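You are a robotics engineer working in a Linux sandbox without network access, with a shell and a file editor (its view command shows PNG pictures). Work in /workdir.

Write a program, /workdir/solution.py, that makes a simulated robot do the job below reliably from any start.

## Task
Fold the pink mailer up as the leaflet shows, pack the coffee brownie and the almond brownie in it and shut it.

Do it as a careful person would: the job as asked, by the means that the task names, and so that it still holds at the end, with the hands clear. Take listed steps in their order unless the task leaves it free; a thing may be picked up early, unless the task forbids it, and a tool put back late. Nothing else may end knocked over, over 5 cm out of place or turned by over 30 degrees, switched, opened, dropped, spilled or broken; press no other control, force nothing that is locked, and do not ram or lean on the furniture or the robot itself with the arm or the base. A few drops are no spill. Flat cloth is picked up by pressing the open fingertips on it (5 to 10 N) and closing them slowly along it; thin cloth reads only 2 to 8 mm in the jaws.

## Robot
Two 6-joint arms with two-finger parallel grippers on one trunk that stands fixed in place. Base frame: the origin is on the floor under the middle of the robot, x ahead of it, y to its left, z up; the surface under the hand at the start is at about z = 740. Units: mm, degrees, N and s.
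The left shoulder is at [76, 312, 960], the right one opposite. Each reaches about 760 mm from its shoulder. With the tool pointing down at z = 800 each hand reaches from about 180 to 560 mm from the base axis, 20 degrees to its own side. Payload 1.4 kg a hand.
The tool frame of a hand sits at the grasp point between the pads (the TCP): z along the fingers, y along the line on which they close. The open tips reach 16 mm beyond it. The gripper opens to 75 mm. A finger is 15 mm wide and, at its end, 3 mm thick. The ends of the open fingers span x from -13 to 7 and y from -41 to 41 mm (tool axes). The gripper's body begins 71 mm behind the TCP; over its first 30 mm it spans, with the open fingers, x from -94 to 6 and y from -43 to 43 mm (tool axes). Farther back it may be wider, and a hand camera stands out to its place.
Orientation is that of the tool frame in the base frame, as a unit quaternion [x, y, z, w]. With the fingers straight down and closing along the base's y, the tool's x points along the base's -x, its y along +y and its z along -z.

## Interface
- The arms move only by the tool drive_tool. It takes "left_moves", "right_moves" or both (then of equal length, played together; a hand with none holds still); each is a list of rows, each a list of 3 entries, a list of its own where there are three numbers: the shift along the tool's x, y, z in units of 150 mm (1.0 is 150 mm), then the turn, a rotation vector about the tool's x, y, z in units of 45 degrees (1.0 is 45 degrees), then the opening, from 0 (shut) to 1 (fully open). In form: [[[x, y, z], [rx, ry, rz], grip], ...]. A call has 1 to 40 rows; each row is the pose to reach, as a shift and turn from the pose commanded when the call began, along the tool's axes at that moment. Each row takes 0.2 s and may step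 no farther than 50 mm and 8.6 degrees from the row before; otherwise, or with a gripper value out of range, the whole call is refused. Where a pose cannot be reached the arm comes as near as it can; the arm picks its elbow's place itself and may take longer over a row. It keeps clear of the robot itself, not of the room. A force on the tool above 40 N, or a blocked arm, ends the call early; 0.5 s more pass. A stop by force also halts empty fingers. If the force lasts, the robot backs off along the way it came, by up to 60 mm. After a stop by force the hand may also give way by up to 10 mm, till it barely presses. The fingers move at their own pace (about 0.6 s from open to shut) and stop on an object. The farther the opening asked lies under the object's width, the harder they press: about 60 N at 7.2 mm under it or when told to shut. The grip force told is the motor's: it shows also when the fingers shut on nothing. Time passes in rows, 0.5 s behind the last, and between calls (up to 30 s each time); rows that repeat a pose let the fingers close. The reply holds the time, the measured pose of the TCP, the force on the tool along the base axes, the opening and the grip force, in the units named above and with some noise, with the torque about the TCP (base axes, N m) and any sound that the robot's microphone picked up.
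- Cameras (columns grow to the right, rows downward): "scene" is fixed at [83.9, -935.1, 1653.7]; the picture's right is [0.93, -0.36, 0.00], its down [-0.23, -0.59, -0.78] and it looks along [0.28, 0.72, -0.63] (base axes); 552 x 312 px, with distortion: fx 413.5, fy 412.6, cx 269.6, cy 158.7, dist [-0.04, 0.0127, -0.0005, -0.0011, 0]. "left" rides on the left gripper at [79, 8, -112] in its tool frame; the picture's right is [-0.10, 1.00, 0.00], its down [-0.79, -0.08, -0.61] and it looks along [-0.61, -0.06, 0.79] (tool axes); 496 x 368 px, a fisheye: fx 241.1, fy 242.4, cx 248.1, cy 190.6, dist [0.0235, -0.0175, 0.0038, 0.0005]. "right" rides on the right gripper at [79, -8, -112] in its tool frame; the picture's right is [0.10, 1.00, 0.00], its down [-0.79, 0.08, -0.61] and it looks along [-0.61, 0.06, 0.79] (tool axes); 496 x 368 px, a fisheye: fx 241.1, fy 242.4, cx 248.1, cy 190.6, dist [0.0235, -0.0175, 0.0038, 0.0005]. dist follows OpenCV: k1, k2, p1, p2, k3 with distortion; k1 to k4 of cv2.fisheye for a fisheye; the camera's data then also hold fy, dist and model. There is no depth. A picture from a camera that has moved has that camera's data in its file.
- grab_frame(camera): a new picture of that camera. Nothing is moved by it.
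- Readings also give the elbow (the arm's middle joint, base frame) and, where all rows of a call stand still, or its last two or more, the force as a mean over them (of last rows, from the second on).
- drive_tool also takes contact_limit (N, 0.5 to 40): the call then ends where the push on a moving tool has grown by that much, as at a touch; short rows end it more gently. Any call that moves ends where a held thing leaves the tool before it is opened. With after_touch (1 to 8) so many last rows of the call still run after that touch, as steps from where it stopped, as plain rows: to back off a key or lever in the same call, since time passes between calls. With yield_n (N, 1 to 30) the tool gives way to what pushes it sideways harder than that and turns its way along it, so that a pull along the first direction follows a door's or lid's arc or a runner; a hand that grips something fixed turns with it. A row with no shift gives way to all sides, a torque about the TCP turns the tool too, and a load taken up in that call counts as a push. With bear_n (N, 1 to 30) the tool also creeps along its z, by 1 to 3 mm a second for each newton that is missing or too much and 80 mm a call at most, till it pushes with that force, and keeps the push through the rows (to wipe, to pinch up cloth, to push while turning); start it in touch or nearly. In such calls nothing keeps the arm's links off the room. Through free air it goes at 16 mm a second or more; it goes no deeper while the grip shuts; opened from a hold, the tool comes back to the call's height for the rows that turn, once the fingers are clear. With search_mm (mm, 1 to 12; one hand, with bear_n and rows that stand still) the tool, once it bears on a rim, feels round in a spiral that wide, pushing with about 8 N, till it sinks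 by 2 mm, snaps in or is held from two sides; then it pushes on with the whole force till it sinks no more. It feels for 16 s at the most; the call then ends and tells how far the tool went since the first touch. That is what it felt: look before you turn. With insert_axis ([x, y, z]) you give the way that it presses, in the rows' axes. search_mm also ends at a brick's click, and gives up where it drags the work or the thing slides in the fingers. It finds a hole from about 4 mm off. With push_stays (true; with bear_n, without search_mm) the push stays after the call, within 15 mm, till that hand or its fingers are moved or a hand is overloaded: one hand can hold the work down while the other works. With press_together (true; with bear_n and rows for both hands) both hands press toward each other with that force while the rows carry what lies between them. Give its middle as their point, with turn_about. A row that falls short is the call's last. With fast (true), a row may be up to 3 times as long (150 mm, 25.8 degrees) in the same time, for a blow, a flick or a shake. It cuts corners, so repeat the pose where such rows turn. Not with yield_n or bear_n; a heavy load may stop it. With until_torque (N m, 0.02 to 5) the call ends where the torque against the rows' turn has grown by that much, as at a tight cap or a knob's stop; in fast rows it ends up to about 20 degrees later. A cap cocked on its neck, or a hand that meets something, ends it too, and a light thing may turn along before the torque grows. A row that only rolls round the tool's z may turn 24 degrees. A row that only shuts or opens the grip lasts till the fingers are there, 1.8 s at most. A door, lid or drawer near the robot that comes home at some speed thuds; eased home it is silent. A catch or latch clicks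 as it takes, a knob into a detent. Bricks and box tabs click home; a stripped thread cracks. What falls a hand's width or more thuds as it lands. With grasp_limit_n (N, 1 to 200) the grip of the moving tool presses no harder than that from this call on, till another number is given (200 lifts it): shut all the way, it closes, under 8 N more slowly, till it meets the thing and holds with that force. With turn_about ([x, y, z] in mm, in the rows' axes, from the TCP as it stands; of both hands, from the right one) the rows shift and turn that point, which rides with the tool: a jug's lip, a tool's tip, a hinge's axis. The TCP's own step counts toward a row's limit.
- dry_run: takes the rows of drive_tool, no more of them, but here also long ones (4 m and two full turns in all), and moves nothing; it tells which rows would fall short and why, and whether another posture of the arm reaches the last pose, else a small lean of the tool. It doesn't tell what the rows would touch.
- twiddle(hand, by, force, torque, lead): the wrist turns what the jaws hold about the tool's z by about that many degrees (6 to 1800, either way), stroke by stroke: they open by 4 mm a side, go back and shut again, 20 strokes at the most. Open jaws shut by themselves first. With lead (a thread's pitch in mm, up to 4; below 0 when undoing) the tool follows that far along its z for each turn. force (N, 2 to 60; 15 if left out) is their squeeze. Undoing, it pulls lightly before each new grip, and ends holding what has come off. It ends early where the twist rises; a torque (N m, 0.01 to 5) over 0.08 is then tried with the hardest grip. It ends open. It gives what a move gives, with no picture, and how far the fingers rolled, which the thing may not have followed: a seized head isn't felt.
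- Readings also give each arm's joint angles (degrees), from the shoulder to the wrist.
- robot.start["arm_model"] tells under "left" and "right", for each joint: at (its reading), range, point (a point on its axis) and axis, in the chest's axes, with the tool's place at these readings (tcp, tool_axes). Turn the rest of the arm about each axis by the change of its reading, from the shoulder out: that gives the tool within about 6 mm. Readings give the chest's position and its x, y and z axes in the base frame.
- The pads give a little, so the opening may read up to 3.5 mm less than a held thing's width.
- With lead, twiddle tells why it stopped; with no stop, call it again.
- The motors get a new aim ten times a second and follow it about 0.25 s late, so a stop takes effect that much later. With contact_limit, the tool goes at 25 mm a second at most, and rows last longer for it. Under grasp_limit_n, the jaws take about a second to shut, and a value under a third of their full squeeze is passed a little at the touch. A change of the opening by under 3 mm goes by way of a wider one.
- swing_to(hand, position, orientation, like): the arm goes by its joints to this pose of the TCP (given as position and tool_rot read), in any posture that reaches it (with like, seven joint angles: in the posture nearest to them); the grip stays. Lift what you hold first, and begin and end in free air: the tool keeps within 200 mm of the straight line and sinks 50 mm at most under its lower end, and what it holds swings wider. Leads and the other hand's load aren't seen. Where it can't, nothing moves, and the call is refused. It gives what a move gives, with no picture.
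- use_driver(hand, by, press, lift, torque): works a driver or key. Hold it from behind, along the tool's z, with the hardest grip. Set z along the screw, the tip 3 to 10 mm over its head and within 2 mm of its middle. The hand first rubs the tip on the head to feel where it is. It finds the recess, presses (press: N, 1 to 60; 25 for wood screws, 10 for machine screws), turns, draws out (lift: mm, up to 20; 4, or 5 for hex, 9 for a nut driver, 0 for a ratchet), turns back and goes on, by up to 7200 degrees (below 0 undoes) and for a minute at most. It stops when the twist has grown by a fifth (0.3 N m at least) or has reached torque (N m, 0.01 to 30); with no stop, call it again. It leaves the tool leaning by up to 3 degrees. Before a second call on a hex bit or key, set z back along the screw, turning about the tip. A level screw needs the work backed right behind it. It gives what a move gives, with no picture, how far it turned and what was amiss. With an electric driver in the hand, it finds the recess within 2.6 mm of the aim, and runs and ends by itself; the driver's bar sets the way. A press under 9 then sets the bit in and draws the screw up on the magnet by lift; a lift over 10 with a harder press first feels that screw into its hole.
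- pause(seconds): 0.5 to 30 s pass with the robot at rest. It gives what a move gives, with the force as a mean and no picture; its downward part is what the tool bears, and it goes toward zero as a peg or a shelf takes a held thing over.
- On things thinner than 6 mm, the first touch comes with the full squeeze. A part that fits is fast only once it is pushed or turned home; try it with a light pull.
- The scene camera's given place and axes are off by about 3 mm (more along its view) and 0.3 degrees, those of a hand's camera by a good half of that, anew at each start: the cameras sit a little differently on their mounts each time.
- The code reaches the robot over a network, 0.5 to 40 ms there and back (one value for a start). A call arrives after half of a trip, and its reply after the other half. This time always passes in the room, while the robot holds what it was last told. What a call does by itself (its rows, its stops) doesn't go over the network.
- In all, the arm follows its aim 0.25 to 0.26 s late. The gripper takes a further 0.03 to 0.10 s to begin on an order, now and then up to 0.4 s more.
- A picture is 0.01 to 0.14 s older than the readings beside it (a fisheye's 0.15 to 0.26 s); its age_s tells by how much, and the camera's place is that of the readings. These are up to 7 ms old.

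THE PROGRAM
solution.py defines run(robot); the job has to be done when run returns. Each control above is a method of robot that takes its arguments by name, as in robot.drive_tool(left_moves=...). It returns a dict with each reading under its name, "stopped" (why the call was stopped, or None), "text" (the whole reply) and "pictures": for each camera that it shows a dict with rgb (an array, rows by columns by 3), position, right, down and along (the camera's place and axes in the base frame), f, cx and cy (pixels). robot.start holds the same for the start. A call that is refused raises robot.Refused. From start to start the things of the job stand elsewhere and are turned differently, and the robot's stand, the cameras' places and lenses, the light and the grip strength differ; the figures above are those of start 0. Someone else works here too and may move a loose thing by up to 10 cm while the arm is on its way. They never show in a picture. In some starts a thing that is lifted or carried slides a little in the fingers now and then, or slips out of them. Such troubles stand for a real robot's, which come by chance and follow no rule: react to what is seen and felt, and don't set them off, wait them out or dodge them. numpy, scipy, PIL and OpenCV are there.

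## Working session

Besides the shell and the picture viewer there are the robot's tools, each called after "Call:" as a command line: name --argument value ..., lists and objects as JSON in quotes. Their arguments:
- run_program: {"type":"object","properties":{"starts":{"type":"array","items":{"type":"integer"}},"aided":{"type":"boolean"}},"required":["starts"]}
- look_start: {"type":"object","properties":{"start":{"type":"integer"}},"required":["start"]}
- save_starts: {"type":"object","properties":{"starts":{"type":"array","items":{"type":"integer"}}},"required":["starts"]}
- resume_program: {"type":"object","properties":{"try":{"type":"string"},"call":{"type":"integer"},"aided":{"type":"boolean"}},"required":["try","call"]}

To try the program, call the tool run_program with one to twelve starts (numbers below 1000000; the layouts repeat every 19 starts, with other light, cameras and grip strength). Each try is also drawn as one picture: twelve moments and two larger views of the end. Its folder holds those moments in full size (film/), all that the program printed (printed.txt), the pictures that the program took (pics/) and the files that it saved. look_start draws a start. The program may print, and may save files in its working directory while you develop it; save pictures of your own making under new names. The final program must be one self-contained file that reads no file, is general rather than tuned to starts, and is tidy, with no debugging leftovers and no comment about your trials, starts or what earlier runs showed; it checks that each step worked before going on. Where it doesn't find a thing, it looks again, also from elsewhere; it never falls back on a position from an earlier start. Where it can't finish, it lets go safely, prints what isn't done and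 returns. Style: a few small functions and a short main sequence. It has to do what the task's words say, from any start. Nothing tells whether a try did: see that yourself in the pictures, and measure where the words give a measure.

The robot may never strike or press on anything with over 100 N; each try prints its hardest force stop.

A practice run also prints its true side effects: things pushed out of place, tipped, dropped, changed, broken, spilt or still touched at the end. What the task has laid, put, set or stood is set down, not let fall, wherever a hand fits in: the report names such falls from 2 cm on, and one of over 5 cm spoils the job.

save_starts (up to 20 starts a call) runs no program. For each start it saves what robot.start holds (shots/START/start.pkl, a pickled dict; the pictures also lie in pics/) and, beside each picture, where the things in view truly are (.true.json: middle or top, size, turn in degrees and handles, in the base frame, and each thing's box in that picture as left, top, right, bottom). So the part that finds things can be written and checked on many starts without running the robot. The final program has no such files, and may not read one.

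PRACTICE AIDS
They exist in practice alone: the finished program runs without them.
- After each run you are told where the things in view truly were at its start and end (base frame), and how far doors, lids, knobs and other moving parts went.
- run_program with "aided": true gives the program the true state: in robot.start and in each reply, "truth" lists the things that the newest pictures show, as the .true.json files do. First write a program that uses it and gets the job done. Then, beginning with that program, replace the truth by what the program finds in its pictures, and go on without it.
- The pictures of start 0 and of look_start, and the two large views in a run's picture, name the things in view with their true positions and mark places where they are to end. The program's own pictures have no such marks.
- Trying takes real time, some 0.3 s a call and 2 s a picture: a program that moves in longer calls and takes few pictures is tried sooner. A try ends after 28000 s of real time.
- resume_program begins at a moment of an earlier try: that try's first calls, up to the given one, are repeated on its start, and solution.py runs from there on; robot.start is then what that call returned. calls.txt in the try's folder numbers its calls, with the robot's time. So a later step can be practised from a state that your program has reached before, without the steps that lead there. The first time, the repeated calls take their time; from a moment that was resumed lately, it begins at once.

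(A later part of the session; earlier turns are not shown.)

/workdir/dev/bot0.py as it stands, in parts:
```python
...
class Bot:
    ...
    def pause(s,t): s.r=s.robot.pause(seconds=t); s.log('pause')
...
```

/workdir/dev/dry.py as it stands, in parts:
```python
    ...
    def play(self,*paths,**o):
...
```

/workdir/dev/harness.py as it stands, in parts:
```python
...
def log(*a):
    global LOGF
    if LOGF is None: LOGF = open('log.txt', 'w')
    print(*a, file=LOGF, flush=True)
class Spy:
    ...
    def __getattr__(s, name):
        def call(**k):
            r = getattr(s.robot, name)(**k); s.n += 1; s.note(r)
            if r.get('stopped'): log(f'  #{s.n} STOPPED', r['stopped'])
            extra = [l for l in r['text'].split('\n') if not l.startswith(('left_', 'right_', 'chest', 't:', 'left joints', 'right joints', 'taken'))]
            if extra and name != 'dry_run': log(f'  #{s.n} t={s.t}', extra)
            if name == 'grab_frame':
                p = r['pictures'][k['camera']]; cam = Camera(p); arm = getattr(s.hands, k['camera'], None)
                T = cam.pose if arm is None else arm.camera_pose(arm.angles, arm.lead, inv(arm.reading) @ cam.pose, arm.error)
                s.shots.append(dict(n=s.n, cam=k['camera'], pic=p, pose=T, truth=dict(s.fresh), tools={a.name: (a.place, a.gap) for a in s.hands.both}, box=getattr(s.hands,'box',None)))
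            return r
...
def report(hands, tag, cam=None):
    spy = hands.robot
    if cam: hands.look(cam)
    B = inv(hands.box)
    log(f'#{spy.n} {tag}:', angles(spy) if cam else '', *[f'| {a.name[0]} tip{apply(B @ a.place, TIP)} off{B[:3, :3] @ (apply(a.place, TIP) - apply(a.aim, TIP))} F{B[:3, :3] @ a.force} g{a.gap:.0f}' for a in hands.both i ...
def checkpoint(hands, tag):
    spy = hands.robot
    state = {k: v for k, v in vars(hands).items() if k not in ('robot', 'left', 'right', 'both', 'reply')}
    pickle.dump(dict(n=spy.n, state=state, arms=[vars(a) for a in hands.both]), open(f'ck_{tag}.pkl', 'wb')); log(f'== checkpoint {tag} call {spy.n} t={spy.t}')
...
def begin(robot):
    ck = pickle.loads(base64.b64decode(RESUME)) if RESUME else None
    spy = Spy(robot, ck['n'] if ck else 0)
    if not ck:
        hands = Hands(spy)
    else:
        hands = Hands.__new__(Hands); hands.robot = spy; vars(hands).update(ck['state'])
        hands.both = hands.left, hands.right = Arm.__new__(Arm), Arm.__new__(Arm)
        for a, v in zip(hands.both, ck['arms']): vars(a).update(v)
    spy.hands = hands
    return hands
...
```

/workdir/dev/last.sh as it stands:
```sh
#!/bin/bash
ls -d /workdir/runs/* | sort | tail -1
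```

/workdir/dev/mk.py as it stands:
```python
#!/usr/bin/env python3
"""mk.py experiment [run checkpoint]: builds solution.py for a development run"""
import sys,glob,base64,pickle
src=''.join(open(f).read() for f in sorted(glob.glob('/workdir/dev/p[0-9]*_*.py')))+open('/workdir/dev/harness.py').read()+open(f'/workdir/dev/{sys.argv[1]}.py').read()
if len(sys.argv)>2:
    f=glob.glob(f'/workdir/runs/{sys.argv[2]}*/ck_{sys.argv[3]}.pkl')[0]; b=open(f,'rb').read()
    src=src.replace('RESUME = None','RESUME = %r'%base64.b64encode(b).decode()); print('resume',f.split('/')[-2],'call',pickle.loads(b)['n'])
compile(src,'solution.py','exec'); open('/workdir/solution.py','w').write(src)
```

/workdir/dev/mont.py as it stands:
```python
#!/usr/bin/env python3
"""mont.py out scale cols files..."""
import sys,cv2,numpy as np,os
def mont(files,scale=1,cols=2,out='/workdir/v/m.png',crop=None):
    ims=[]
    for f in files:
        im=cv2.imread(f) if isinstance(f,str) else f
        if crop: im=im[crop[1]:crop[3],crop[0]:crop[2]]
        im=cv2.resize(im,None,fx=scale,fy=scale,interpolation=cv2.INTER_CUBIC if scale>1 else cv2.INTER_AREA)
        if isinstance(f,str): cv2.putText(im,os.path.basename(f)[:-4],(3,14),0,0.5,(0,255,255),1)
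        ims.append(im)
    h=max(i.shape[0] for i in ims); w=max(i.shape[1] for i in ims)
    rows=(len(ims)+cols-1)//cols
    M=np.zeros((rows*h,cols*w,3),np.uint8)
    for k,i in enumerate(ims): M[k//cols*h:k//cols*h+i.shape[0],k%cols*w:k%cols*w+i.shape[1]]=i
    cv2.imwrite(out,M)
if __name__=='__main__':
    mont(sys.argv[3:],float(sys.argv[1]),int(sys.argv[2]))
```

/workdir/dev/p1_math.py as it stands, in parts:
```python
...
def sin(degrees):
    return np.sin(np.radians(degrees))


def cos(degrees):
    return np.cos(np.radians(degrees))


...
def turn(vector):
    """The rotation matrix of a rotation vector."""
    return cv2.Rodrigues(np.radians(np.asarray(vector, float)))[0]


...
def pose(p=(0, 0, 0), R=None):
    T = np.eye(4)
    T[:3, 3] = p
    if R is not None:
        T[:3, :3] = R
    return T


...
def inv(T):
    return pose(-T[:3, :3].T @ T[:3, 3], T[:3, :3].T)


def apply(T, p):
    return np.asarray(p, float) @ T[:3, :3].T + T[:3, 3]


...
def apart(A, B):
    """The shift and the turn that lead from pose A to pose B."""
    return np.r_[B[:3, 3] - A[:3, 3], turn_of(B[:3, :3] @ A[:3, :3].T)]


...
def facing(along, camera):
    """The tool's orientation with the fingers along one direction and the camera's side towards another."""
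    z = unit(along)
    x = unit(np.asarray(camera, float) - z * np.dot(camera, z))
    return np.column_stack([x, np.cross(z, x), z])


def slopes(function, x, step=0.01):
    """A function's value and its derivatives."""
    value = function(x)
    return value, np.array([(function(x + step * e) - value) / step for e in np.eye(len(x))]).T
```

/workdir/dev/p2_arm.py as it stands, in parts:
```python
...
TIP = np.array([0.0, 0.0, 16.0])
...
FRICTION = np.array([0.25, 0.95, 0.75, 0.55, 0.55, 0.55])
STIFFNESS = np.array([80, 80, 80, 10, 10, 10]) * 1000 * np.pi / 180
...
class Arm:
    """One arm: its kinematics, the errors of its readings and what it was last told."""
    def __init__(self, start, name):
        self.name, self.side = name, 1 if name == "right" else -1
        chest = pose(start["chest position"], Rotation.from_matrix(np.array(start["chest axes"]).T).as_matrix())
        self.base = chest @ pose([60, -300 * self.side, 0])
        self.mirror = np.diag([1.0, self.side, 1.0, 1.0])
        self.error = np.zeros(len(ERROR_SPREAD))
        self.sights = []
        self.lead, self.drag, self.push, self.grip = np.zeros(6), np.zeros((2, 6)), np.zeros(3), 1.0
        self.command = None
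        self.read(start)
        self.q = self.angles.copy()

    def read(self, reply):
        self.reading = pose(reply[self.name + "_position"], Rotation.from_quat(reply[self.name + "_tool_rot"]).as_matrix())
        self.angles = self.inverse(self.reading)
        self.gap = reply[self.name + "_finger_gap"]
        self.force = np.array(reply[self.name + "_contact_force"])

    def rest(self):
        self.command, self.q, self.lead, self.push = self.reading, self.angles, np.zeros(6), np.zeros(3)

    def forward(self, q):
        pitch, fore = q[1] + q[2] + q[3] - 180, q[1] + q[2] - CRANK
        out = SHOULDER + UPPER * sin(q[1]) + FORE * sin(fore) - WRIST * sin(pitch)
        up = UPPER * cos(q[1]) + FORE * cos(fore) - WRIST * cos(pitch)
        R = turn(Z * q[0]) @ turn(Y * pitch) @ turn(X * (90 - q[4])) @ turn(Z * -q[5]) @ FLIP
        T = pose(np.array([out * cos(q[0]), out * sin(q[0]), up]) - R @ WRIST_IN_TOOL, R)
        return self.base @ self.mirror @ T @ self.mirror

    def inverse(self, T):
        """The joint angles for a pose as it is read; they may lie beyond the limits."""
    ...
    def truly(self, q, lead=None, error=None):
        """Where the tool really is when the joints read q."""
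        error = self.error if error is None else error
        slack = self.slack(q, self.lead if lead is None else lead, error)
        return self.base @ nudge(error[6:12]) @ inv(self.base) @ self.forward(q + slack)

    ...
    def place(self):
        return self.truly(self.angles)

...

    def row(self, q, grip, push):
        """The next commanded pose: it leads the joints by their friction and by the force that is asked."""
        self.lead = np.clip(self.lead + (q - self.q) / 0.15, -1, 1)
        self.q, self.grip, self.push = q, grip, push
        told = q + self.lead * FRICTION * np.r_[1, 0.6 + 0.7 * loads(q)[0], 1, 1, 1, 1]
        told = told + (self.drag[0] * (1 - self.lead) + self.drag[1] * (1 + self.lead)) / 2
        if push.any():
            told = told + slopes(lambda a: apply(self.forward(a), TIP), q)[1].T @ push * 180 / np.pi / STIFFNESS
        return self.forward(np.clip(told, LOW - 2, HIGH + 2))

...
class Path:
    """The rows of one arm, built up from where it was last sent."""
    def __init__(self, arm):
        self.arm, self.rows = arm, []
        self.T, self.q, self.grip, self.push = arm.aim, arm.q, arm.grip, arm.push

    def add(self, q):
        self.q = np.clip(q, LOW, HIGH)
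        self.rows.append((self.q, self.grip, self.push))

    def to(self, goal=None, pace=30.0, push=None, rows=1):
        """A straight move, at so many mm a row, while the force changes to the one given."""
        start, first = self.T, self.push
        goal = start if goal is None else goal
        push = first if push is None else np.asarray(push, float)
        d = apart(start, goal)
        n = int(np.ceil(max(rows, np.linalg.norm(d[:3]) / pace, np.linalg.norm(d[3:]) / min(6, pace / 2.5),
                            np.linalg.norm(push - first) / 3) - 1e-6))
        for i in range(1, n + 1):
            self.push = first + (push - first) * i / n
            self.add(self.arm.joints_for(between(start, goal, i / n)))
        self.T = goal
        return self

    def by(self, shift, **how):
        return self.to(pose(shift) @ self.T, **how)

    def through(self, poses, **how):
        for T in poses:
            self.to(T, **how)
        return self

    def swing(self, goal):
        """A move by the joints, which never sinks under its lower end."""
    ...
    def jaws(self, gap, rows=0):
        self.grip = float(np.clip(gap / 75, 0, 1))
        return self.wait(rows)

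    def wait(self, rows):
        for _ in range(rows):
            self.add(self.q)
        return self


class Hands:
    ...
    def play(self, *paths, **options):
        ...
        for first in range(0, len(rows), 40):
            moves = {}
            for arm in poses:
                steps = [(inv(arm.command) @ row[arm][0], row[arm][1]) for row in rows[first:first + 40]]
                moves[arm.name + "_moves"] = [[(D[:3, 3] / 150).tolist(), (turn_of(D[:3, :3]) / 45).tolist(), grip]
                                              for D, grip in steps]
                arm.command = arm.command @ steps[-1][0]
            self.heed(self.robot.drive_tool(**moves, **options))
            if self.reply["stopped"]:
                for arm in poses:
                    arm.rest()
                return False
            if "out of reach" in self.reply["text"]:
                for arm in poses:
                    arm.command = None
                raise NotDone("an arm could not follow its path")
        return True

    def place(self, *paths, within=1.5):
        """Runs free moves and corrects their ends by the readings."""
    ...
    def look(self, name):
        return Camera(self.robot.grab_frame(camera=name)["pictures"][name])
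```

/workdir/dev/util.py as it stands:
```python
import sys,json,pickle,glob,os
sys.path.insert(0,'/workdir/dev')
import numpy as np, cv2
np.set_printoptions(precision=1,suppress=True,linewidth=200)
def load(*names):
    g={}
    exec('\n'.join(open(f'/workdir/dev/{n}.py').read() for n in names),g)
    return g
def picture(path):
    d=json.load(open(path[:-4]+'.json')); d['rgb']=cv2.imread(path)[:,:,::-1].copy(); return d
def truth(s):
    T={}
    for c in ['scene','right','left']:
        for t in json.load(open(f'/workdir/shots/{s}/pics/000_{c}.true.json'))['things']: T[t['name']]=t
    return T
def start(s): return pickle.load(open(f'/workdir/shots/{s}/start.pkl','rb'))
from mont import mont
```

View /workdir/runs/009_start17/film.png

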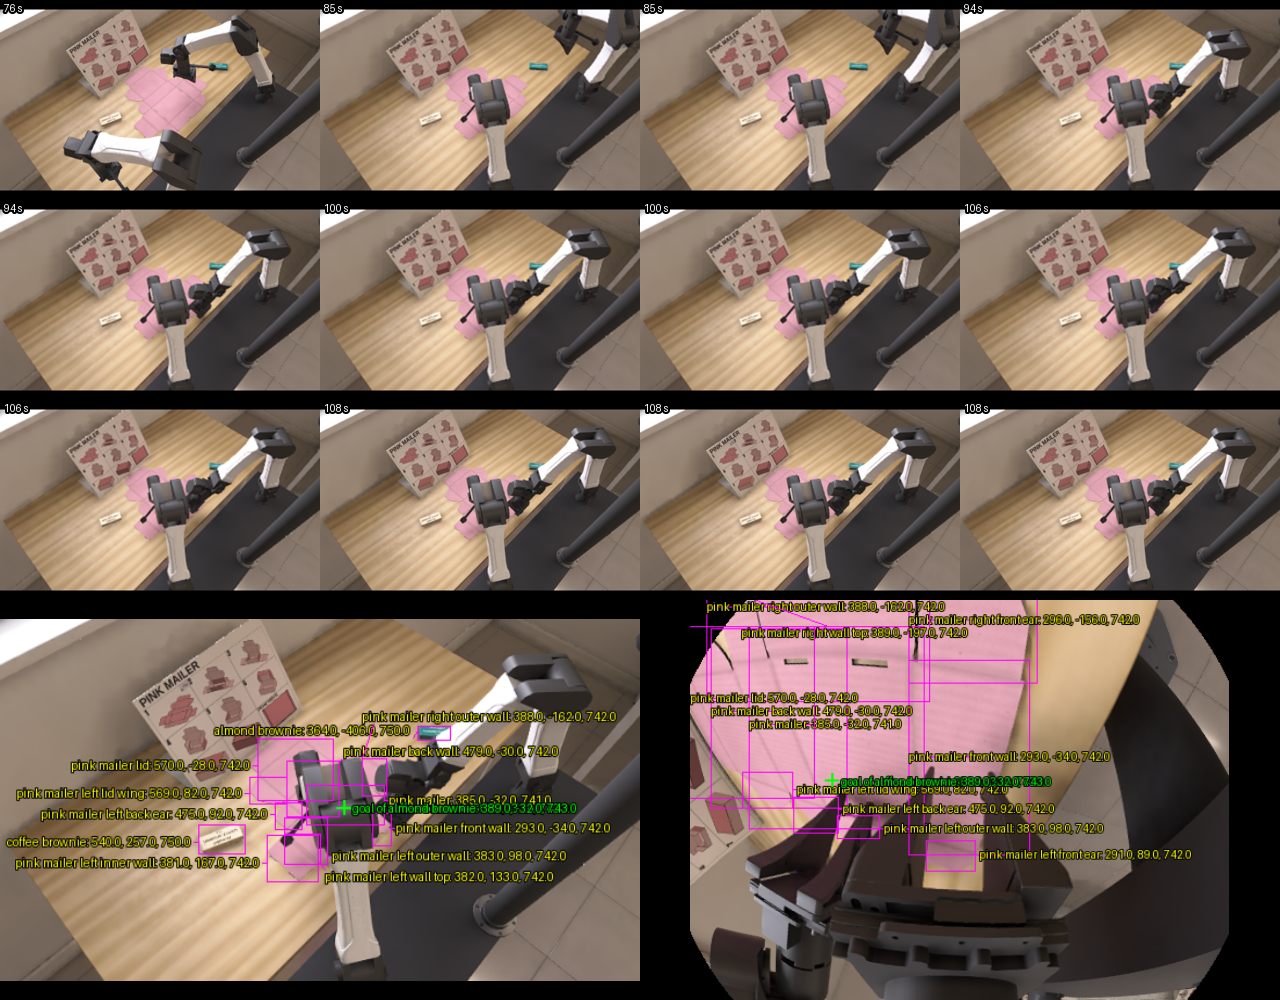

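```bash
cd /workdir
cat > /tmp/t1.py <<'E'
import sys,pickle; sys.path.insert(0,'/workdir/dev')
from util import *
G=load('p1_math','p2_arm'); globals().update(G)
ck=pickle.load(open('/workdir/runs/009_start17/ck_near.pkl','rb'))
L,R=[Arm.__new__(Arm) for _ in range(2)]
for a,v in zip((L,R),ck['arms']): vars(a).update(v)
box=ck['state']['box']; B=box[:3,:3]
for a in (L,R): print(a.name,'q',a.q,'ang',a.angles,'F',a.force,'tip',apply(inv(box)@a.place,TIP),'cmd',apply(inv(box)@a.truly(a.inverse(a.command)),TIP),'lead',a.lead, a.drag)
def at(p, along=-Z, camera=-Y, tip=TIP):
    R = facing(along, camera); return box @ pose(np.asarray(p, float) - R @ tip, R)
gap=30;edge, inward, cam, tilt, F, down = (55, -124.5, 0), Y, X, 10, 8, 1
def lift(out, z):
    along = inward * sin(tilt) - Z * cos(tilt) - X * .25; s = -np.sign(facing(along, cam)[:, 1] @ inward)
    return at(edge - inward * out + Z * z, along, cam, np.array([3, s * gap / 2, 16]))
p=Path(R).to(lift(10, -1), push=-Z * down, pace=4).wait(1).to(lift(0, -1), pace=3).to(push=B @ inward * F - Z * down, rows=3)
for r in p.rows:
    T=R.row(*r); print(apply(inv(box)@R.truly(R.inverse(T)),TIP), R.inverse(T)-R.q)
for a in (L,R):
    J=slopes(lambda q: apart(a.forward(a.q),a.forward(q))*[1,1,1,np.pi/180,np.pi/180,np.pi/180],a.q)[1]*180/np.pi
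    print(a.name,'force per friction'); print(np.linalg.inv(J.T)[:3]*FRICTION*STIFFNESS)
E
python3 /tmp/t1.py
```

```text
left q [ 33.   42.5 102.8  17.1  62.1 -50. ] ang [ 32.8  42.5 103.5  18.8  62.3 -50.6] F [-4.6  2.1 26.2] tip [-50.2   1.4  -1.5] cmd [-108.   -52.7  -69.8] lead [-0.9  1.   1.  -1.  -1.  -0.9] [[-0.  -0.2  0.2  0.1 -0.2 -0.1]
 [-0.3 -0.1 -0.2 -0.1  0.1  0. ]]
right q [ 49.2  19.8 137.7   7.5  87.6 -41.5] ang [ 49.4  19.9 137.6   7.6  87.7 -41.4] F [ 3.9  2.2 -2.6] tip [  53.1 -118.5    9.5] cmd [  54.2 -121.4   11.9] lead [ 1. -1.  1.  1. -1. -1.] [[ 0.2  0.   0.1  0.1  0.  -0.2]
 [-0.1 -0.1 -0.3  0.1 -0.2 -0.4]]
[  55.4 -124.3   -0.1] [ 0.2  0.9  0.5 -0.4 -0.6 -0.7]
[  55.6 -126.1   -4.3] [ 0.2  1.   0.6 -0.3 -0.6 -0.7]
[  55.6 -126.1   -4.3] [ 0.2  1.   0.6 -0.3 -0.6 -0.7]
[  50.1 -120.1   -1.3] [-0.1  1.1 -0.5  0.4 -0.6 -0.7]
[  51.5 -118.9   -1.6] [-0.1  1.1 -0.5  0.8 -0.6 -0.7]
[  51.5 -116.4   -1.7] [-0.1  1.1 -0.5  0.8 -0.6 -0.7]
[  51.5 -114.    -1.7] [-0.1  1.1 -0.5  0.8 -0.6 -0.7]
[ 44.7 -95.6   4.9] [-0.5  0.8 -1.1 -1.8  1.4 -1.4]
[ 38.5 -77.4  12.6] [-0.9  0.5 -1.7 -4.5  3.4 -2. ]
[ 32.8 -59.5  21.6] [-1.2  0.2 -2.3 -7.1  5.4 -2.7]
left force per friction
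[[-0.5  3.3 -5.1  0.3 -0.  -0.1]
 [-0.7 -1.9  2.7 -0.  -0.1 -0.2]
 [-0.  -3.3 -0.4  0.3 -0.  -0. ]]
right force per friction
[[-0.9  2.3 -3.1  0.1 -0.1 -0.2]
 [ 0.8  2.5 -3.4  0.1  0.1  0.2]
 [-0.  -4.9 -0.7  0.4 -0.  -0. ]]
```

```bash
cd /workdir; python3 - <<'E'
s=open('dev/p2_arm.py').read()
s=s.replace("""        self.command = None
        self.read(start)""","""        self.command, self.point = None, TIP
        self.read(start)""")
s=s.replace("def row(self, q, grip, push):","def row(self, q, grip, push, point):")
s=s.replace("self.q, self.grip, self.push = q, grip, push\n","self.q, self.grip, self.push, self.point = q, grip, push, point\n")
s=s.replace("apply(self.forward(a), TIP), q)","apply(self.forward(a), point), q)")
s=s.replace("self.T, self.q, self.grip, self.push = arm.aim, arm.q, arm.grip, arm.push","self.T, self.q, self.grip, self.push, self.point = arm.aim, arm.q, arm.grip, arm.push, arm.point")
s=s.replace("self.rows.append((self.q, self.grip, self.push))","self.rows.append((self.q, self.grip, self.push, self.point))")
s=s.replace("""    def to(self, goal=None, pace=30.0, push=None, rows=1):
        \"\"\"A straight move, at so many mm a row, while the force changes to the one given.\"\"\"
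        start, first = self.T, self.push
""","""    def to(self, goal=None, pace=30.0, push=None, point=None, rows=1):
        \"\"\"A straight move, at so many mm a row, while the force at a point of the tool changes to the one given.\"\"\"
        start, first = self.T, self.push
        self.point = self.point if point is None else np.asarray(point, float)
""")
s=s.replace("""            if self.reply["stopped"]:
                for arm in poses:
                    arm.rest()""","""            if self.reply["stopped"]:
                for arm in self.both:
                    arm.rest()""")
open('dev/p2_arm.py','w').write(s)
s=open('dev/harness.py').read()
s=s.replace("for a, v in zip(hands.both, ck['arms']): vars(a).update(v)","for a, v in zip(hands.both, ck['arms']): a.point = TIP; vars(a).update(v)")
s=s.replace("'taken'))]","'taken', 'stops so far', 'stopped in'))]").replace("log(f'  #{s.n} STOPPED', r['stopped'])","log(f'  #{s.n} STOPPED', r['stopped'][:110])")
s=s.replace("g{a.gap:.0f}' for","g{a.gap:.1f}/{getattr(hands, \"reply\", {}).get(a.name + \"_grasp_force\", 0):.0f}N' for")
open('dev/harness.py','w').write(s)
E
cat > dev/e5.py <<'E'
def at(hands, p, along=-Z, camera=-Y, tip=TIP):
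    R = facing(along, camera); return hands.box @ pose(np.asarray(p, float) - R @ tip, R)
def experiment(hands):
    L, R = hands.both
    inward, cam, crease = Y, X, np.array([25, -61.5, 0])
    def span(roll, gap, z=1.5, d=7):
        along = -inward * sin(roll) - Z * cos(roll); s = np.sign(facing(along, cam)[:, 1] @ inward)
        tip = np.array([-2, s * gap / 2, 16]); return at(hands, crease + inward * d + Z * z, along, cam, tip), tip
    T, tip = span(-2, 75, 6)
    hands.place(Path(R).jaws(75).swing(pose(Z * 70) @ T).to(T)); report(hands, 'above')
    hands.play(Path(R).to(span(-2, 75, 1)[0], pace=1.2).wait(1)); report(hands, 'touch')
    hands.play(Path(R).to(push=-Z * 16, point=tip).wait(2)); report(hands, 'pressed', 'right')
    checkpoint(hands, 'pressed')
    hands.play(Path(R).jaws(0, 8), grasp_limit_n=7); report(hands, 'squeezed', 'right')
    gap = min(R.gap, 72) if not globals().get('DRY') else 69
    if gap < 55: return
    for roll in (3, 8, 15, 25, 35, 45):
        T, tip = span(roll, gap)
        hands.play(Path(R).to(T, point=tip, pace=4).wait(1)); report(hands, f'roll {roll}', 'right')
    checkpoint(hands, 'rolled')
    hands.play(Path(R).jaws(75, 4)); report(hands, 'opened', 'right')
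    hands.play(Path(R).to(push=[0, 0, 0])); report(hands, 'relaxed', 'right')
E
python3 dev/mk.py e5 005 cal; python3 dev/dry.py 17
```

```text
resume 005_start17 call 47
  ! experiment hands.play(Path(R).to(T, point=tip, pace=4).wait(1)); report(hands, f' {'limit': (0, 6)} of 8 [ 38.  65.  61.  85.  69. -57.]
  ! experiment hands.play(Path(R).to(T, point=tip, pace=4).wait(1)); report(hands, f' {'table': (-6, 6), 'limit': (0, 0)} of 8 [ 36.  79.  37.  85.  65. -62.]
  ! experiment hands.play(Path(R).jaws(75, 4)); report(hands, 'opened', 'right') {'table': (-23, 0), 'limit': (0, 0)} of 4 [ 36.  79.  37.  85.  65. -62.]
  ! experiment hands.play(Path(R).to(push=[0, 0, 0])); report(hands, 'relaxed', 'righ {'table': (-23, 0)} of 6
dry ok, time 24
```

```bash
cd /workdir; sed -i 's/for roll in (3, 8, 15, 25, 35, 45)/for roll in (3, 8, 14, 21, 28)/' dev/e5.py; python3 dev/mk.py e5 005 cal; python3 dev/dry.py 17
```

```text
resume 005_start17 call 47
dry ok, time 21
```

Call:
resume_program --try "005_start17" --call 47 --aided true

```text
start 17: the program ran to its end; ended at 109 s after 20 calls; force stops 0; side effects: post box is still touched; post box front is still touched; picture: runs/010_start17/film.png
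truly, at the start (base frame, mm): pink mailer middle [384.0, -31.0, 741.0], turned -90.0 degrees; coffee brownie middle [540.0, 257.0, 750.0], turned 69.0 degrees; pink mailer inside top [388.0, -31.0, 743.0], turned -90.0 degrees; almond brownie middle [364.0, -406.0, 750.0], turned -140.0 degrees; pink mailer right front ear middle [293.0, -154.0, 741.0], turned to -0.0 degrees (shut 90.0, open 0.0); pink mailer right outer wall middle [385.0, -161.0, 741.0], turned to 0.0 degrees (shut 90.0, open 0.0); pink mailer right wall top middle [385.0, -196.0, 741.0], turned to 0.0 degrees (shut 90.0, open 0.0); pink mailer right inner wall middle [385.0, -231.0, 741.0], turned to 0.0 degrees (shut 90.0, open 0.0); pink mailer front wall middle [291.0, -32.0, 741.0], turned to 0.0 degrees (shut 90.0, open 0.0); pink mailer right back ear middle [476.0, -153.0, 741.0], turned to 0.0 degrees (shut 90.0, open 0.0); pink mailer back wall middle [477.0, -31.0, 741.0], turned to -0.0 degrees (shut 90.0, open 0.0); pink mailer left front ear middle [291.0, 90.0, 741.0], turned to -0.0 degrees (shut 90.0, open 0.0); pink mailer left outer wall middle [383.0, 99.0, 741.0], turned to 0.0 degrees (shut 90.0, open 0.0); pink mailer right lid wing middle [570.0, -141.0, 741.0], turned to 0.0 degrees (shut 90.0, open 0.0); pink mailer left inner wall middle [382.0, 168.0, 741.0], turned to 0.0 degrees (shut 90.0, open 0.0); pink mailer lid middle [568.0, -30.0, 741.0], turned to -0.0 degrees (shut 90.0, open 0.0)
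truly, at the end (base frame, mm): pink mailer middle [379.0, -30.0, 742.0], turned -89.0 degrees; coffee brownie middle [540.0, 257.0, 750.0], turned 69.0 degrees; pink mailer inside top [383.0, -30.0, 743.0], turned -89.0 degrees; almond brownie middle [364.0, -406.0, 750.0], turned -140.0 degrees; pink mailer front wall middle [287.0, -31.0, 742.0], turned to 0.2 degrees (shut 90.0, open 0.0); pink mailer right front ear middle [289.0, -153.0, 742.0], turned to 0.1 degrees (shut 90.0, open 0.0); pink mailer right outer wall middle [381.0, -160.0, 742.0], turned to 0.1 degrees (shut 90.0, open 0.0); pink mailer left front ear middle [286.0, 92.0, 742.0], turned to 0.2 degrees (shut 90.0, open 0.0); pink mailer right wall top middle [381.0, -194.0, 742.0], turned to -0.1 degrees (shut 90.0, open 0.0); pink mailer back wall middle [473.0, -29.0, 742.0], turned to -0.1 degrees (shut 90.0, open 0.0); pink mailer left outer wall middle [378.0, 100.0, 742.0], turned to 0.1 degrees (shut 90.0, open 0.0); pink mailer right inner wall middle [381.0, -229.0, 742.0], turned to -0.0 degrees (shut 90.0, open 0.0); pink mailer right back ear middle [472.0, -151.0, 742.0], turned to 0.0 degrees (shut 90.0, open 0.0); pink mailer left wall top middle [378.0, 135.0, 742.0], turned to -0.0 degrees (shut 90.0, open 0.0); pink mailer left back ear middle [470.0, 94.0, 742.0], turned to 0.0 degrees (shut 90.0, open 0.0); pink mailer left inner wall middle [377.0, 170.0, 742.0], turned to 0.0 degrees (shut 90.0, open 0.0)
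truly, parts that move: pink mailer right front ear turns from 90 (shut) to 0 (open) degrees: -0 at the start, -0 to 0.1 on the way, 0.1 at the end; pink mailer right outer wall turns from 90 (shut) to 0 (open) degrees: 0 at the start, 0 to 0.9 on the way, 0.1 at the end; pink mailer right wall top turns from 90 (shut) to 0 (open) degrees: 0 at the start, -0.1 to 0 on the way, -0.1 at the end; pink mailer right inner wall turns from 90 (shut) to 0 (open) degrees: 0 at the start, 0 to 0 on the way, -0 at the end; pink mailer front wall turns from 90 (shut) to 0 (open) degrees: 0 at the start, 0 to 10.8 on the way, 0.2 at the end; pink mailer right back ear turns from 90 (shut) to 0 (open) degrees: 0 at the start, 0 to 0 on the way, 0 at the end; pink mailer back wall turns from 90 (shut) to 0 (open) degrees: -0 at the start, -0.1 to -0 on the way, -0.1 at the end; pink mailer left front ear turns from 90 (shut) to 0 (open) degrees: -0 at the start, -0 to 0.2 on the way, 0.2 at the end
Traceback (most recent call last):
  File "solution.py", line 603, in run
    try: experiment(hands)
         ~~~~~~~~~~^^^^^^^
  File "solution.py", line 626, in experiment
    hands.play(Path(R).jaws(75, 4)); report(hands, 'opened', 'right')
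    ~~~~~~~~~~^^^^^^^^^^^^^^^^^^^^^
  File "solution.py", line 353, in play
    raise NotDone("an arm could not follow its path")
<run_path>.NotDone: an arm could not follow its path
```

```bash
cd /workdir; cat $(dev/last.sh)/log.txt
```

```text
#51 above:  | r tip[ 28.9 -93.8   4.3] off[ 2.3 -1.6 -0.4] F[-0.3 -0.8 -2.9] g75.0/0N
#52 touch:  | r tip[ 25.9 -91.5   1.1] off[-1.   0.4  1.2] F[ 1.4 -1.3  2.3] g75.0/0N
#54 pressed:  box[384.0, -31.0, 741.0] -90.0 tilt 0 | r tip[ 26.4 -93.3  -0.8] off[-0.4 -1.5 -0.7] F[ 0.6 -0.6 19.9] g74.8/0N
== checkpoint pressed call 54 t=91.1
#56 squeezed: Row=1 box[384.0, -31.0, 742.0] -90.0 tilt 0 | r tip[ 25.6 -96.6  -0.3] off[-1.2 -4.8 -0.2] F[-0.7 -2.3 19.2] g59.8/6N
#58 roll 3: F=6 Row=1 box[384.0, -31.0, 742.0] -90.0 tilt 0 | r tip[ 25.5 -95.2   3. ] off[ -1.6 -11.2  -0.2] F[ 0.7 -5.3 18.6] g59.7/6N
#60 roll 8: F=11 Row=1 box[385.0, -31.0, 742.0] -90.0 tilt 0 | r tip[ 25.4 -94.7   5.9] off[ -1.5 -10.6   0.3] F[ 1.4 -5.9 17. ] g59.7/6N
#62 roll 14:  box[382.0, -30.0, 742.0] -90.0 tilt 0 | r tip[ 25.  -84.7   5.7] off[-1.9 -1.2 -3.1] F[ 1.9 -2.4 14.1] g35.9/0N
#64 roll 21:  box[377.0, -29.0, 742.0] -90.0 tilt 0 | r tip[ 22.9 -73.1   1.4] off[ -4.    9.2 -10.8] F[ 1.  -0.6 13.4] g0.0/32N
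#66 roll 28:  box[377.0, -29.0, 742.0] -90.0 tilt 0 | r tip[ 23.3 -72.1   1.2] off[ -3.7   8.7 -14.3] F[ 3.3 -4.4 12.6] g0.0/32N
== checkpoint rolled call 66 t=106.9
  #67 t=109.1 ["right hand out of reach, approached as far as the arm can: row 1 (row 1: the arm can't take that pose from this posture; short by 0.0 mm and 4.0 degrees)"]
Traceback (most recent call last):
  File "solution.py", line 603, in run
    try: experiment(hands)
         ~~~~~~~~~~^^^^^^^
  File "solution.py", line 626, in experiment
    hands.play(Path(R).jaws(75, 4)); report(hands, 'opened', 'right')
    ~~~~~~~~~~^^^^^^^^^^^^^^^^^^^^^
  File "solution.py", line 353, in play
    raise NotDone("an arm could not follow its path")
<run_path>.NotDone: an arm could not follow its path

wall 56 sim 109.1
```

```bash
cd /workdir; cat > dev/e6.py <<'E'
def at(hands, p, along=-Z, camera=-Y, tip=TIP):
    R = facing(along, camera); return hands.box @ pose(np.asarray(p, float) - R @ tip, R)
def now(hands, n): return hands.robot.truth[n]['now'] if not globals().get('DRY') else 30
def experiment(hands):
    L, R = hands.both; B = hands.box[:3, :3]
    hold = lambda z: at(hands, (-50, 0, z), (.4, 0, -1), (-1, 0, 0), np.array([4, 0, 16]))
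    gap, tilt = 24, 12
    along = Y * sin(tilt) - Z * cos(tilt) - X * .2; s = -np.sign(facing(along, X)[:, 1] @ Y); tip = np.array([3, s * gap / 2, 16])
    def lift(a, out=0, dz=-1): return at(hands, (62, -61.5 - 63 * cos(a) - out, 63 * sin(a) + dz), along, X, tip)
    inplane = lambda a, F: B @ np.array([0, cos(a), -sin(a)]) * F
    hands.place(Path(L).jaws(20).swing(hold(100)).to(hold(6)), Path(R).jaws(gap).swing(at(hands, (150, -140, 90), -Z, X)))
    hands.play(Path(L).to(hold(1.5), pace=1.2).to(push=-Z * 16).wait(1)); report(hands, 'hold')
    hands.place(Path(R).to(lift(0, 8, 40)))
    checkpoint(hands, 'near')
    for F in (5, 7, 10):
        hands.place(Path(R).to(lift(0, 8, 4)))
        hands.play(Path(R).to(lift(0, 8), pace=1.2, point=tip).to(push=-Z * 1.5).wait(1).to(lift(0), pace=2).to(push=inplane(0, F) - Z * 1.5, rows=4).wait(2)); report(hands, f'pushed {F}', 'right')
        for a in (3, 7, 12, 20, 30):
            hands.play(Path(R).to(lift(a), pace=1.5, push=inplane(a / 2, F)).wait(1)); report(hands, f'arc {a}', 'right')
            if np.linalg.norm(apart(R.place, R.aim)[:3]) > 18: break
        else: break
        hands.play(Path(R).to(lift(0, 8, 40), push=[0, 0, 0])); report(hands, 'slipped', 'right')
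    else: return
    checkpoint(hands, 'lifted')
    hands.play(Path(R).to(lift(45, 0, -2), pace=3, push=inplane(20, 4)).to(lift(60, 0, -5), pace=3, push=[0, 0, 0]).wait(1)); report(hands, 'arc 60', 'right')
    for top in (60, 90, 110, 130, 150):
        rest = now(hands, 'front wall')
        if top > 60: hands.play(Path(R).through([lift(a, -9 * max(0, -cos(a)) + 1.5, -9) for a in np.arange(top, rest, -15)[::-1]], pace=8).wait(3)); report(hands, f'arc {top}', 'right')
        hands.play(Path(R).through([lift(a, 6, -9) for a in np.arange(top - 15, 25, -15)], pace=10).to(lift(25, 14, -12), pace=10).wait(2)); report(hands, 'released', 'right')
    hands.robot.pause(seconds=20); report(hands, 'later', 'right')
E
python3 dev/mk.py e6 005 cal; python3 dev/dry.py 17
```

```text
resume 005_start17 call 47
  ! experiment hands.play(Path(R).to(lift(45, 0, -2), pace=3, push=inplane(20, 4)).to {'arms': (14, 10)} of 12
  ! experiment if top > 60: hands.play(Path(R).through([lift(a, -9 * max(0, -cos(a))  {'arms': (-3, 12)} of 16
  ! experiment hands.play(Path(R).through([lift(a, 6, -9) for a in np.arange(top - 15 {'arms': (2, 0)} of 12
  ! experiment if top > 60: hands.play(Path(R).through([lift(a, -9 * max(0, -cos(a))  {'arms': (-5, 17), 'told': (11, (17, 'wrist/finger'))} of 21
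  ! experiment hands.play(Path(R).through([lift(a, 6, -9) for a in np.arange(top - 15 {'arms': (-4, 0)} of 15
  ! experiment if top > 60: hands.play(Path(R).through([lift(a, -9 * max(0, -cos(a))  {'arms': (-14, 21), 'told': (-6, (21, 'wrist/body'))} of 25
  ! experiment hands.play(Path(R).through([lift(a, 6, -9) for a in np.arange(top - 15 {'arms': (-13, 0), 'told': (6, (0, 'wrist/finger'))} of 18
  ! experiment if top > 60: hands.play(Path(R).through([lift(a, -9 * max(0, -cos(a))  {'arms': (-21, 23), 'told': (-19, (24, 'wrist/body'))} of 28
  ! experiment hands.play(Path(R).through([lift(a, 6, -9) for a in np.arange(top - 15 {'arms': (-23, 0), 'told': (-7, (0, 'wrist/body'))} of 21
dry ok, time 63
```

```bash
cd /workdir; sed -i 's/(-50, 0, z), (.4, 0, -1)/(-50, 25, z), (.55, -.1, -1)/; s/- X \* .2;/- X * .35;/; s/push=-Z \* 16/push=-Z * 18/; s/for top in (60, 90, 110, 130, 150)/for top in (60, 90, 115, 140)/' dev/e6.py; python3 dev/mk.py e6 005 cal; python3 dev/dry.py 17
```

```text
resume 005_start17 call 47
  ! experiment if top > 60: hands.play(Path(R).through([lift(a, -9 * max(0, -cos(a))  {'arms': (10, 18)} of 22
  ! experiment if top > 60: hands.play(Path(R).through([lift(a, -9 * max(0, -cos(a))  {'arms': (-6, 23)} of 27
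  ! experiment hands.play(Path(R).through([lift(a, 6, -9) for a in np.arange(top - 15 {'arms': (-2, 0)} of 19
dry ok, time 53
```

```bash
cd /workdir; sed -i 's/for top in (60, 90, 115, 140)/for top in (60, 90, 110, 130)/' dev/e6.py; python3 dev/mk.py e6 005 cal
```

```text
resume 005_start17 call 47
```

Call:
resume_program --try "005_start17" --call 47 --aided true

```text
start 17: the program ran to its end; ended at 122 s after 33 calls; force stops 0; side effects: post box is still touched; picture: runs/011_start17/film.png
truly, at the start (base frame, mm): pink mailer middle [384.0, -31.0, 741.0], turned -90.0 degrees; coffee brownie middle [540.0, 257.0, 750.0], turned 69.0 degrees; pink mailer inside top [388.0, -31.0, 743.0], turned -90.0 degrees; almond brownie middle [364.0, -406.0, 750.0], turned -140.0 degrees; pink mailer right front ear middle [293.0, -154.0, 741.0], turned to -0.0 degrees (shut 90.0, open 0.0); pink mailer right outer wall middle [385.0, -161.0, 741.0], turned to 0.0 degrees (shut 90.0, open 0.0); pink mailer right wall top middle [385.0, -196.0, 741.0], turned to 0.0 degrees (shut 90.0, open 0.0); pink mailer right inner wall middle [385.0, -231.0, 741.0], turned to 0.0 degrees (shut 90.0, open 0.0); pink mailer front wall middle [291.0, -32.0, 741.0], turned to 0.0 degrees (shut 90.0, open 0.0); pink mailer right back ear middle [476.0, -153.0, 741.0], turned to 0.0 degrees (shut 90.0, open 0.0); pink mailer back wall middle [477.0, -31.0, 741.0], turned to -0.0 degrees (shut 90.0, open 0.0); pink mailer left front ear middle [291.0, 90.0, 741.0], turned to -0.0 degrees (shut 90.0, open 0.0); pink mailer left outer wall middle [383.0, 99.0, 741.0], turned to 0.0 degrees (shut 90.0, open 0.0); pink mailer right lid wing middle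 [570.0, -141.0, 741.0], turned to 0.0 degrees (shut 90.0, open 0.0); pink mailer left inner wall middle [382.0, 168.0, 741.0], turned to 0.0 degrees (shut 90.0, open 0.0); pink mailer lid middle [568.0, -30.0, 741.0], turned to -0.0 degrees (shut 90.0, open 0.0)
truly, at the end (base frame, mm): pink mailer middle [392.0, -35.0, 741.0], turned -86.0 degrees; coffee brownie middle [540.0, 257.0, 750.0], turned 69.0 degrees; pink mailer inside top [396.0, -35.0, 743.0], turned -86.0 degrees; almond brownie middle [364.0, -406.0, 750.0], turned -140.0 degrees; pink mailer left outer wall middle [383.0, 95.0, 742.0], turned to 0.1 degrees (shut 90.0, open 0.0); pink mailer front wall middle [299.0, -41.0, 742.0], turned to 0.1 degrees (shut 90.0, open 0.0); pink mailer back wall middle [485.0, -29.0, 742.0], turned to 0.0 degrees (shut 90.0, open 0.0); pink mailer left back ear middle [475.0, 93.0, 742.0], turned to 0.1 degrees (shut 90.0, open 0.0); pink mailer right front ear middle [308.0, -163.0, 742.0], turned to 0.0 degrees (shut 90.0, open 0.0); pink mailer left wall top middle [381.0, 130.0, 742.0], turned to -0.0 degrees (shut 90.0, open 0.0); pink mailer left front ear middle [292.0, 81.0, 742.0], turned to 0.0 degrees (shut 90.0, open 0.0); pink mailer left inner wall middle [379.0, 164.0, 742.0], turned to -0.0 degrees (shut 90.0, open 0.0); pink mailer right outer wall middle [400.0, -164.0, 742.0], turned to 0.2 degrees (shut 90.0, open 0.0); pink mailer lid middle [576.0, -23.0, 742.0], turned to -0.0 degrees (shut 90.0, open 0.0); pink mailer left lid wing middle [570.0, 88.0, 742.0], turned to 0.0 degrees (shut 90.0, open 0.0); pink mailer right wall top middle [403.0, -199.0, 742.0], turned to -0.0 degrees (shut 90.0, open 0.0)
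truly, parts that move: pink mailer right front ear turns from 90 (shut) to 0 (open) degrees: -0 at the start, -0 to -0 on the way, 0 at the end; pink mailer right outer wall turns from 90 (shut) to 0 (open) degrees: 0 at the start, 0 to 0.4 on the way, 0.2 at the end; pink mailer right wall top turns from 90 (shut) to 0 (open) degrees: 0 at the start, 0 to 0 on the way, -0 at the end; pink mailer right inner wall turns from 90 (shut) to 0 (open) degrees: 0 at the start, 0 to 0 on the way, 0 at the end; pink mailer front wall turns from 90 (shut) to 0 (open) degrees: 0 at the start, 0 to 1.2 on the way, 0.1 at the end; pink mailer right back ear turns from 90 (shut) to 0 (open) degrees: 0 at the start, 0 to 0 on the way, 0 at the end; pink mailer back wall turns from 90 (shut) to 0 (open) degrees: -0 at the start, -0 to 0.1 on the way, 0 at the end; pink mailer left front ear turns from 90 (shut) to 0 (open) degrees: -0 at the start, -0 to -0 on the way, 0 at the end
```

```bash
cd /workdir; cat $(dev/last.sh)/log.txt
```

```text
#51 hold:  | l tip[-49.8  25.5   3.5] off[-3.2  0.4  0.1] F[-2.1 -3.4 22.8] g19.6/0N | r tip[ 149.3 -139.6   90.5] off[-0.2  0.5  0.6] F[-2.9  3.1  0.1] g24.0/0N
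== checkpoint near call 53 t=92.1
#56 pushed 5:  box[386.0, -33.0, 741.0] -89.0 tilt 0 | l tip[-49.3  26.2   3.6] off[-2.7  1.1  0.2] F[-2.8 -3.5 22.8] g19.6/0N | r tip[  56.4 -109.1    4.8] off[-1.1  5.3  2.2] F[ 1.  -5.5  2.6] g24.3/2N
#58 arc 3:  box[387.0, -33.0, 741.0] -89.0 tilt 0 | l tip[-49.3  26.4   3.6] off[-2.7  1.2  0.2] F[-2.3 -3.6 21.5] g19.7/0N | r tip[  56.8 -108.4    5.4] off[-2.5  4.5 -0.2] F[-0.9 -3.1 -5. ] g24.3/2N
#60 arc 7: F=1 box[388.0, -33.0, 741.0] -88.0 tilt 0 | l tip[-49.1  26.9   3.4] off[-2.5  1.7 -0. ] F[-2.3 -3.8 22. ] g19.6/0N | r tip[ 45.6 -82.2  25. ] off[-13.5  30.2  14.9] F[-1.1 -0.4 -3.4] g24.0/0N
#62 slipped: F=1 box[388.0, -33.0, 741.0] -88.0 tilt 0 | l tip[-49.1  26.8   3.4] off[-2.5  1.6 -0. ] F[-2.5 -4.  22.6] g19.6/0N | r tip[  56.1 -110.    47.6] off[-4.2  9.8  4.1] F[ 0.1  1.3 -3.1] g24.0/0N
#68 pushed 7: F=1 box[390.0, -34.0, 741.0] -87.0 tilt 0 | l tip[-48.5  28.2   3.4] off[-1.9  3.1 -0. ] F[-2.  -3.4 22. ] g19.7/0N | r tip[ 43.4 -74.4  20.8] off[-14.   39.9  18.3] F[ 1.4 -1.8  0.9] g24.0/0N
#70 arc 3: F=1 box[390.0, -34.0, 741.0] -87.0 tilt 0 | l tip[-48.7  28.4   3.3] off[-2.1  3.3 -0.1] F[-2.4 -4.3 22.2] g19.6/0N | r tip[ 43.6 -69.3  26. ] off[-15.6  43.7  20.5] F[-1.4  0.3 -2.5] g24.0/0N
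#72 slipped: F=1 box[390.0, -34.0, 741.0] -87.0 tilt 0 | l tip[-48.7  28.4   3.3] off[-2.1  3.3 -0.1] F[-2.4 -4.1 22.5] g19.7/0N | r tip[  56.4 -110.4   46.2] off[-3.8  9.3  2.7] F[-1.6  1.5 -2.9] g24.0/0N
#76 pushed 10:  box[392.0, -35.0, 741.0] -86.0 tilt 0 | l tip[-48.7  29.    3.6] off[-2.1  3.9  0.2] F[-2.5 -3.2 21.9] g19.7/0N | r tip[ 38.3 -55.2  30. ] off[-19.2  59.1  27.4] F[ 1.4 -2.5  1.9] g24.0/0N
#78 arc 3:  box[392.0, -35.0, 741.0] -86.0 tilt 0 | l tip[-48.7  29.    3.5] off[-2.1  3.9  0.1] F[-2.2 -4.  21.2] g19.6/0N | r tip[ 36. -49.  38.] off[-23.3  64.   32.4] F[-0.3 -0.6 -3.5] g24.0/0N
#80 slipped:  box[392.0, -35.0, 741.0] -86.0 tilt 0 | l tip[-48.7  29.    3.5] off[-2.1  3.9  0.1] F[-2.4 -4.1 22. ] g19.7/0N | r tip[  53.5 -106.4   50.1] off[-6.7 13.3  6.6] F[-2.2  3.6 -1.5] g24.0/0N
wall 78 sim 121.5
```

```bash
cd /workdir
ls runs/010_start17/pics; python3 - <<'E'
import sys,glob; sys.path.insert(0,'/workdir/dev')
from util import *
f=sorted(glob.glob('/workdir/runs/010_start17/pics/*right.png'))
mont(f[:6],2.0,3,crop=(130,120,370,290))
E
```

```text
069_right.json
069_right.png
072_right.json
072_right.png
074_right.json
074_right.png
076_right.json
076_right.png
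078_right.json
078_right.png
081_right.json
081_right.png
083_right.json
083_right.png
```

View /workdir/v/m.png

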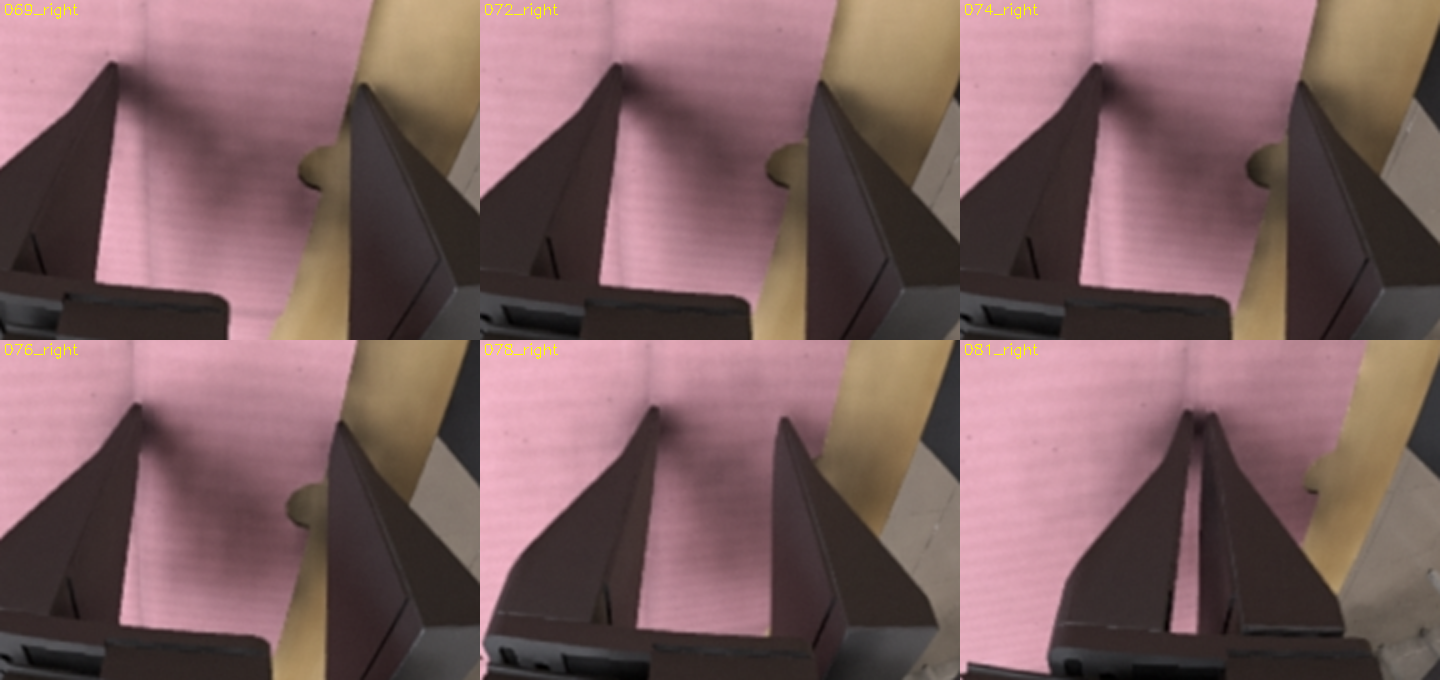

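```bash
cd /workdir; cat > dev/e7.py <<'E'
def at(hands, p, along=-Z, camera=-Y, tip=TIP):
    R = facing(along, camera); return hands.box @ pose(np.asarray(p, float) - R @ tip, R)
def pinch(hands, R, name, crease, inward, cam, width, squeeze, press, rolls):
    def span(roll, gap, z=1.5, d=0):
        along = -inward * sin(roll) - Z * cos(roll); s = np.sign(facing(along, cam)[:, 1] @ inward)
        tip = np.array([-2, s * gap / 2, 16]); return at(hands, np.array(crease) + inward * d + Z * z, along, cam, tip), tip
    d = (72 - width) / 2 - 1.5
    T, tip = span(-2, 72, 6, d)
    hands.place(Path(R).jaws(72).swing(pose(Z * 70) @ T).to(T))
    hands.play(Path(R).to(span(-2, 72, 1, d)[0], pace=1.2).to(push=-Z * press * .5, point=tip).wait(1))
    hands.play(Path(R).jaws(width + 1, 3).to(push=-Z * press).jaws(width - 6, 5), grasp_limit_n=squeeze); report(hands, name + ' squeezed', 'right')
    for roll in rolls:
        T, tip = span(roll, width, 1, -1.5)
        hands.play(Path(R).to(T, point=tip, pace=5).wait(1)); report(hands, f'roll {roll}', 'right')
        if R.gap < width - 4.5 and not globals().get('DRY'): break
    hands.play(Path(R).to(push=-Z * 3).jaws(72, 4)); report(hands, 'opened', 'right')
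    hands.play(Path(R).to(push=[0, 0, 0]).by(Z * 75).wait(2)); report(hands, 'away', 'right')
    if not globals().get('DRY'): hands.box = true_box_now(hands)
def true_box_now(hands):
    hands.look('scene'); m = hands.robot.truth['pink mailer']; return pose([*m['centre'][:2], 741.5], turn(Z * m['yaw']))
def experiment(hands):
    L, R = hands.both
    pinch(hands, R, 'front', (60, -61.5, 0), Y, X, 60, 16, 18, (4, 10, 16, 22, 28))
    pinch(hands, R, 'back ear', (94.8, 90, 0), -X, -Y, 55.5, 12, 15, (4, 10, 18, 26, 34, 42))
    pinch(hands, R, 'inner', (168.1, 0, 0), -X, -Y, 59.5, 16, 18, (4, 10, 18, 26, 34, 42))
E
python3 dev/mk.py e7 005 cal; python3 dev/dry.py 17
```

```text
resume 005_start17 call 47
  ! pinch hands.play(Path(R).to(T, point=tip, pace=5).wait(1)); report(hands, f' {'limit': (-1, 4)} of 6 [ 26.  84.  20.  85. 113.  28.]
  ! pinch hands.play(Path(R).to(T, point=tip, pace=5).wait(1)); report(hands, f' {'limit': (-7, 0)} of 7 [ 29.  88.  14.  85. 119.  33.]
  ! pinch hands.play(Path(R).to(T, point=tip, pace=5).wait(1)); report(hands, f' {'table': (-8, 9), 'limit': (-7, 0)} of 11 [ 31.  90.  14.  85. 125.  38.]
  ! pinch hands.play(Path(R).to(push=-Z * 3).jaws(72, 4)); report(hands, 'opened {'table': (-14, 4), 'limit': (-7, 0)} of 8 [ 31.  90.  14.  85. 125.  38.]
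  ! pinch hands.play(Path(R).to(push=[0, 0, 0]).by(Z * 75).wait(2)); report(hand {'table': (-14, 0), 'limit': (-7, 1)} of 6 [ 31.  81.  14.  85. 125.  38.]
dry ok, time 67
```

```bash
cd /workdir; python3 - <<'E'
s=open('dev/e7.py').read()
a=s.index("    pinch(hands, R, 'front'")
s=s[:a]+"""    pinch(hands, R, 'front ear', (94.8, -85, 0), -X, -Y, 55.5, 12, 15, (4, 10, 18, 26, 34, 42))
    pinch(hands, R, 'inner', (168.1, 0, 0), -X, -Y, 59.5, 16, 18, (4, 10, 18, 26, 34, 42))
    pinch(hands, R, 'front', (35, -61.5, 0), Y, X, 60, 16, 18, (4, 10, 16, 22, 27))
"""
open('dev/e7.py','w').write(s)
E
python3 dev/mk.py e7 005 cal; python3 dev/dry.py 17
```

```text
resume 005_start17 call 47
dry ok, time 64
```

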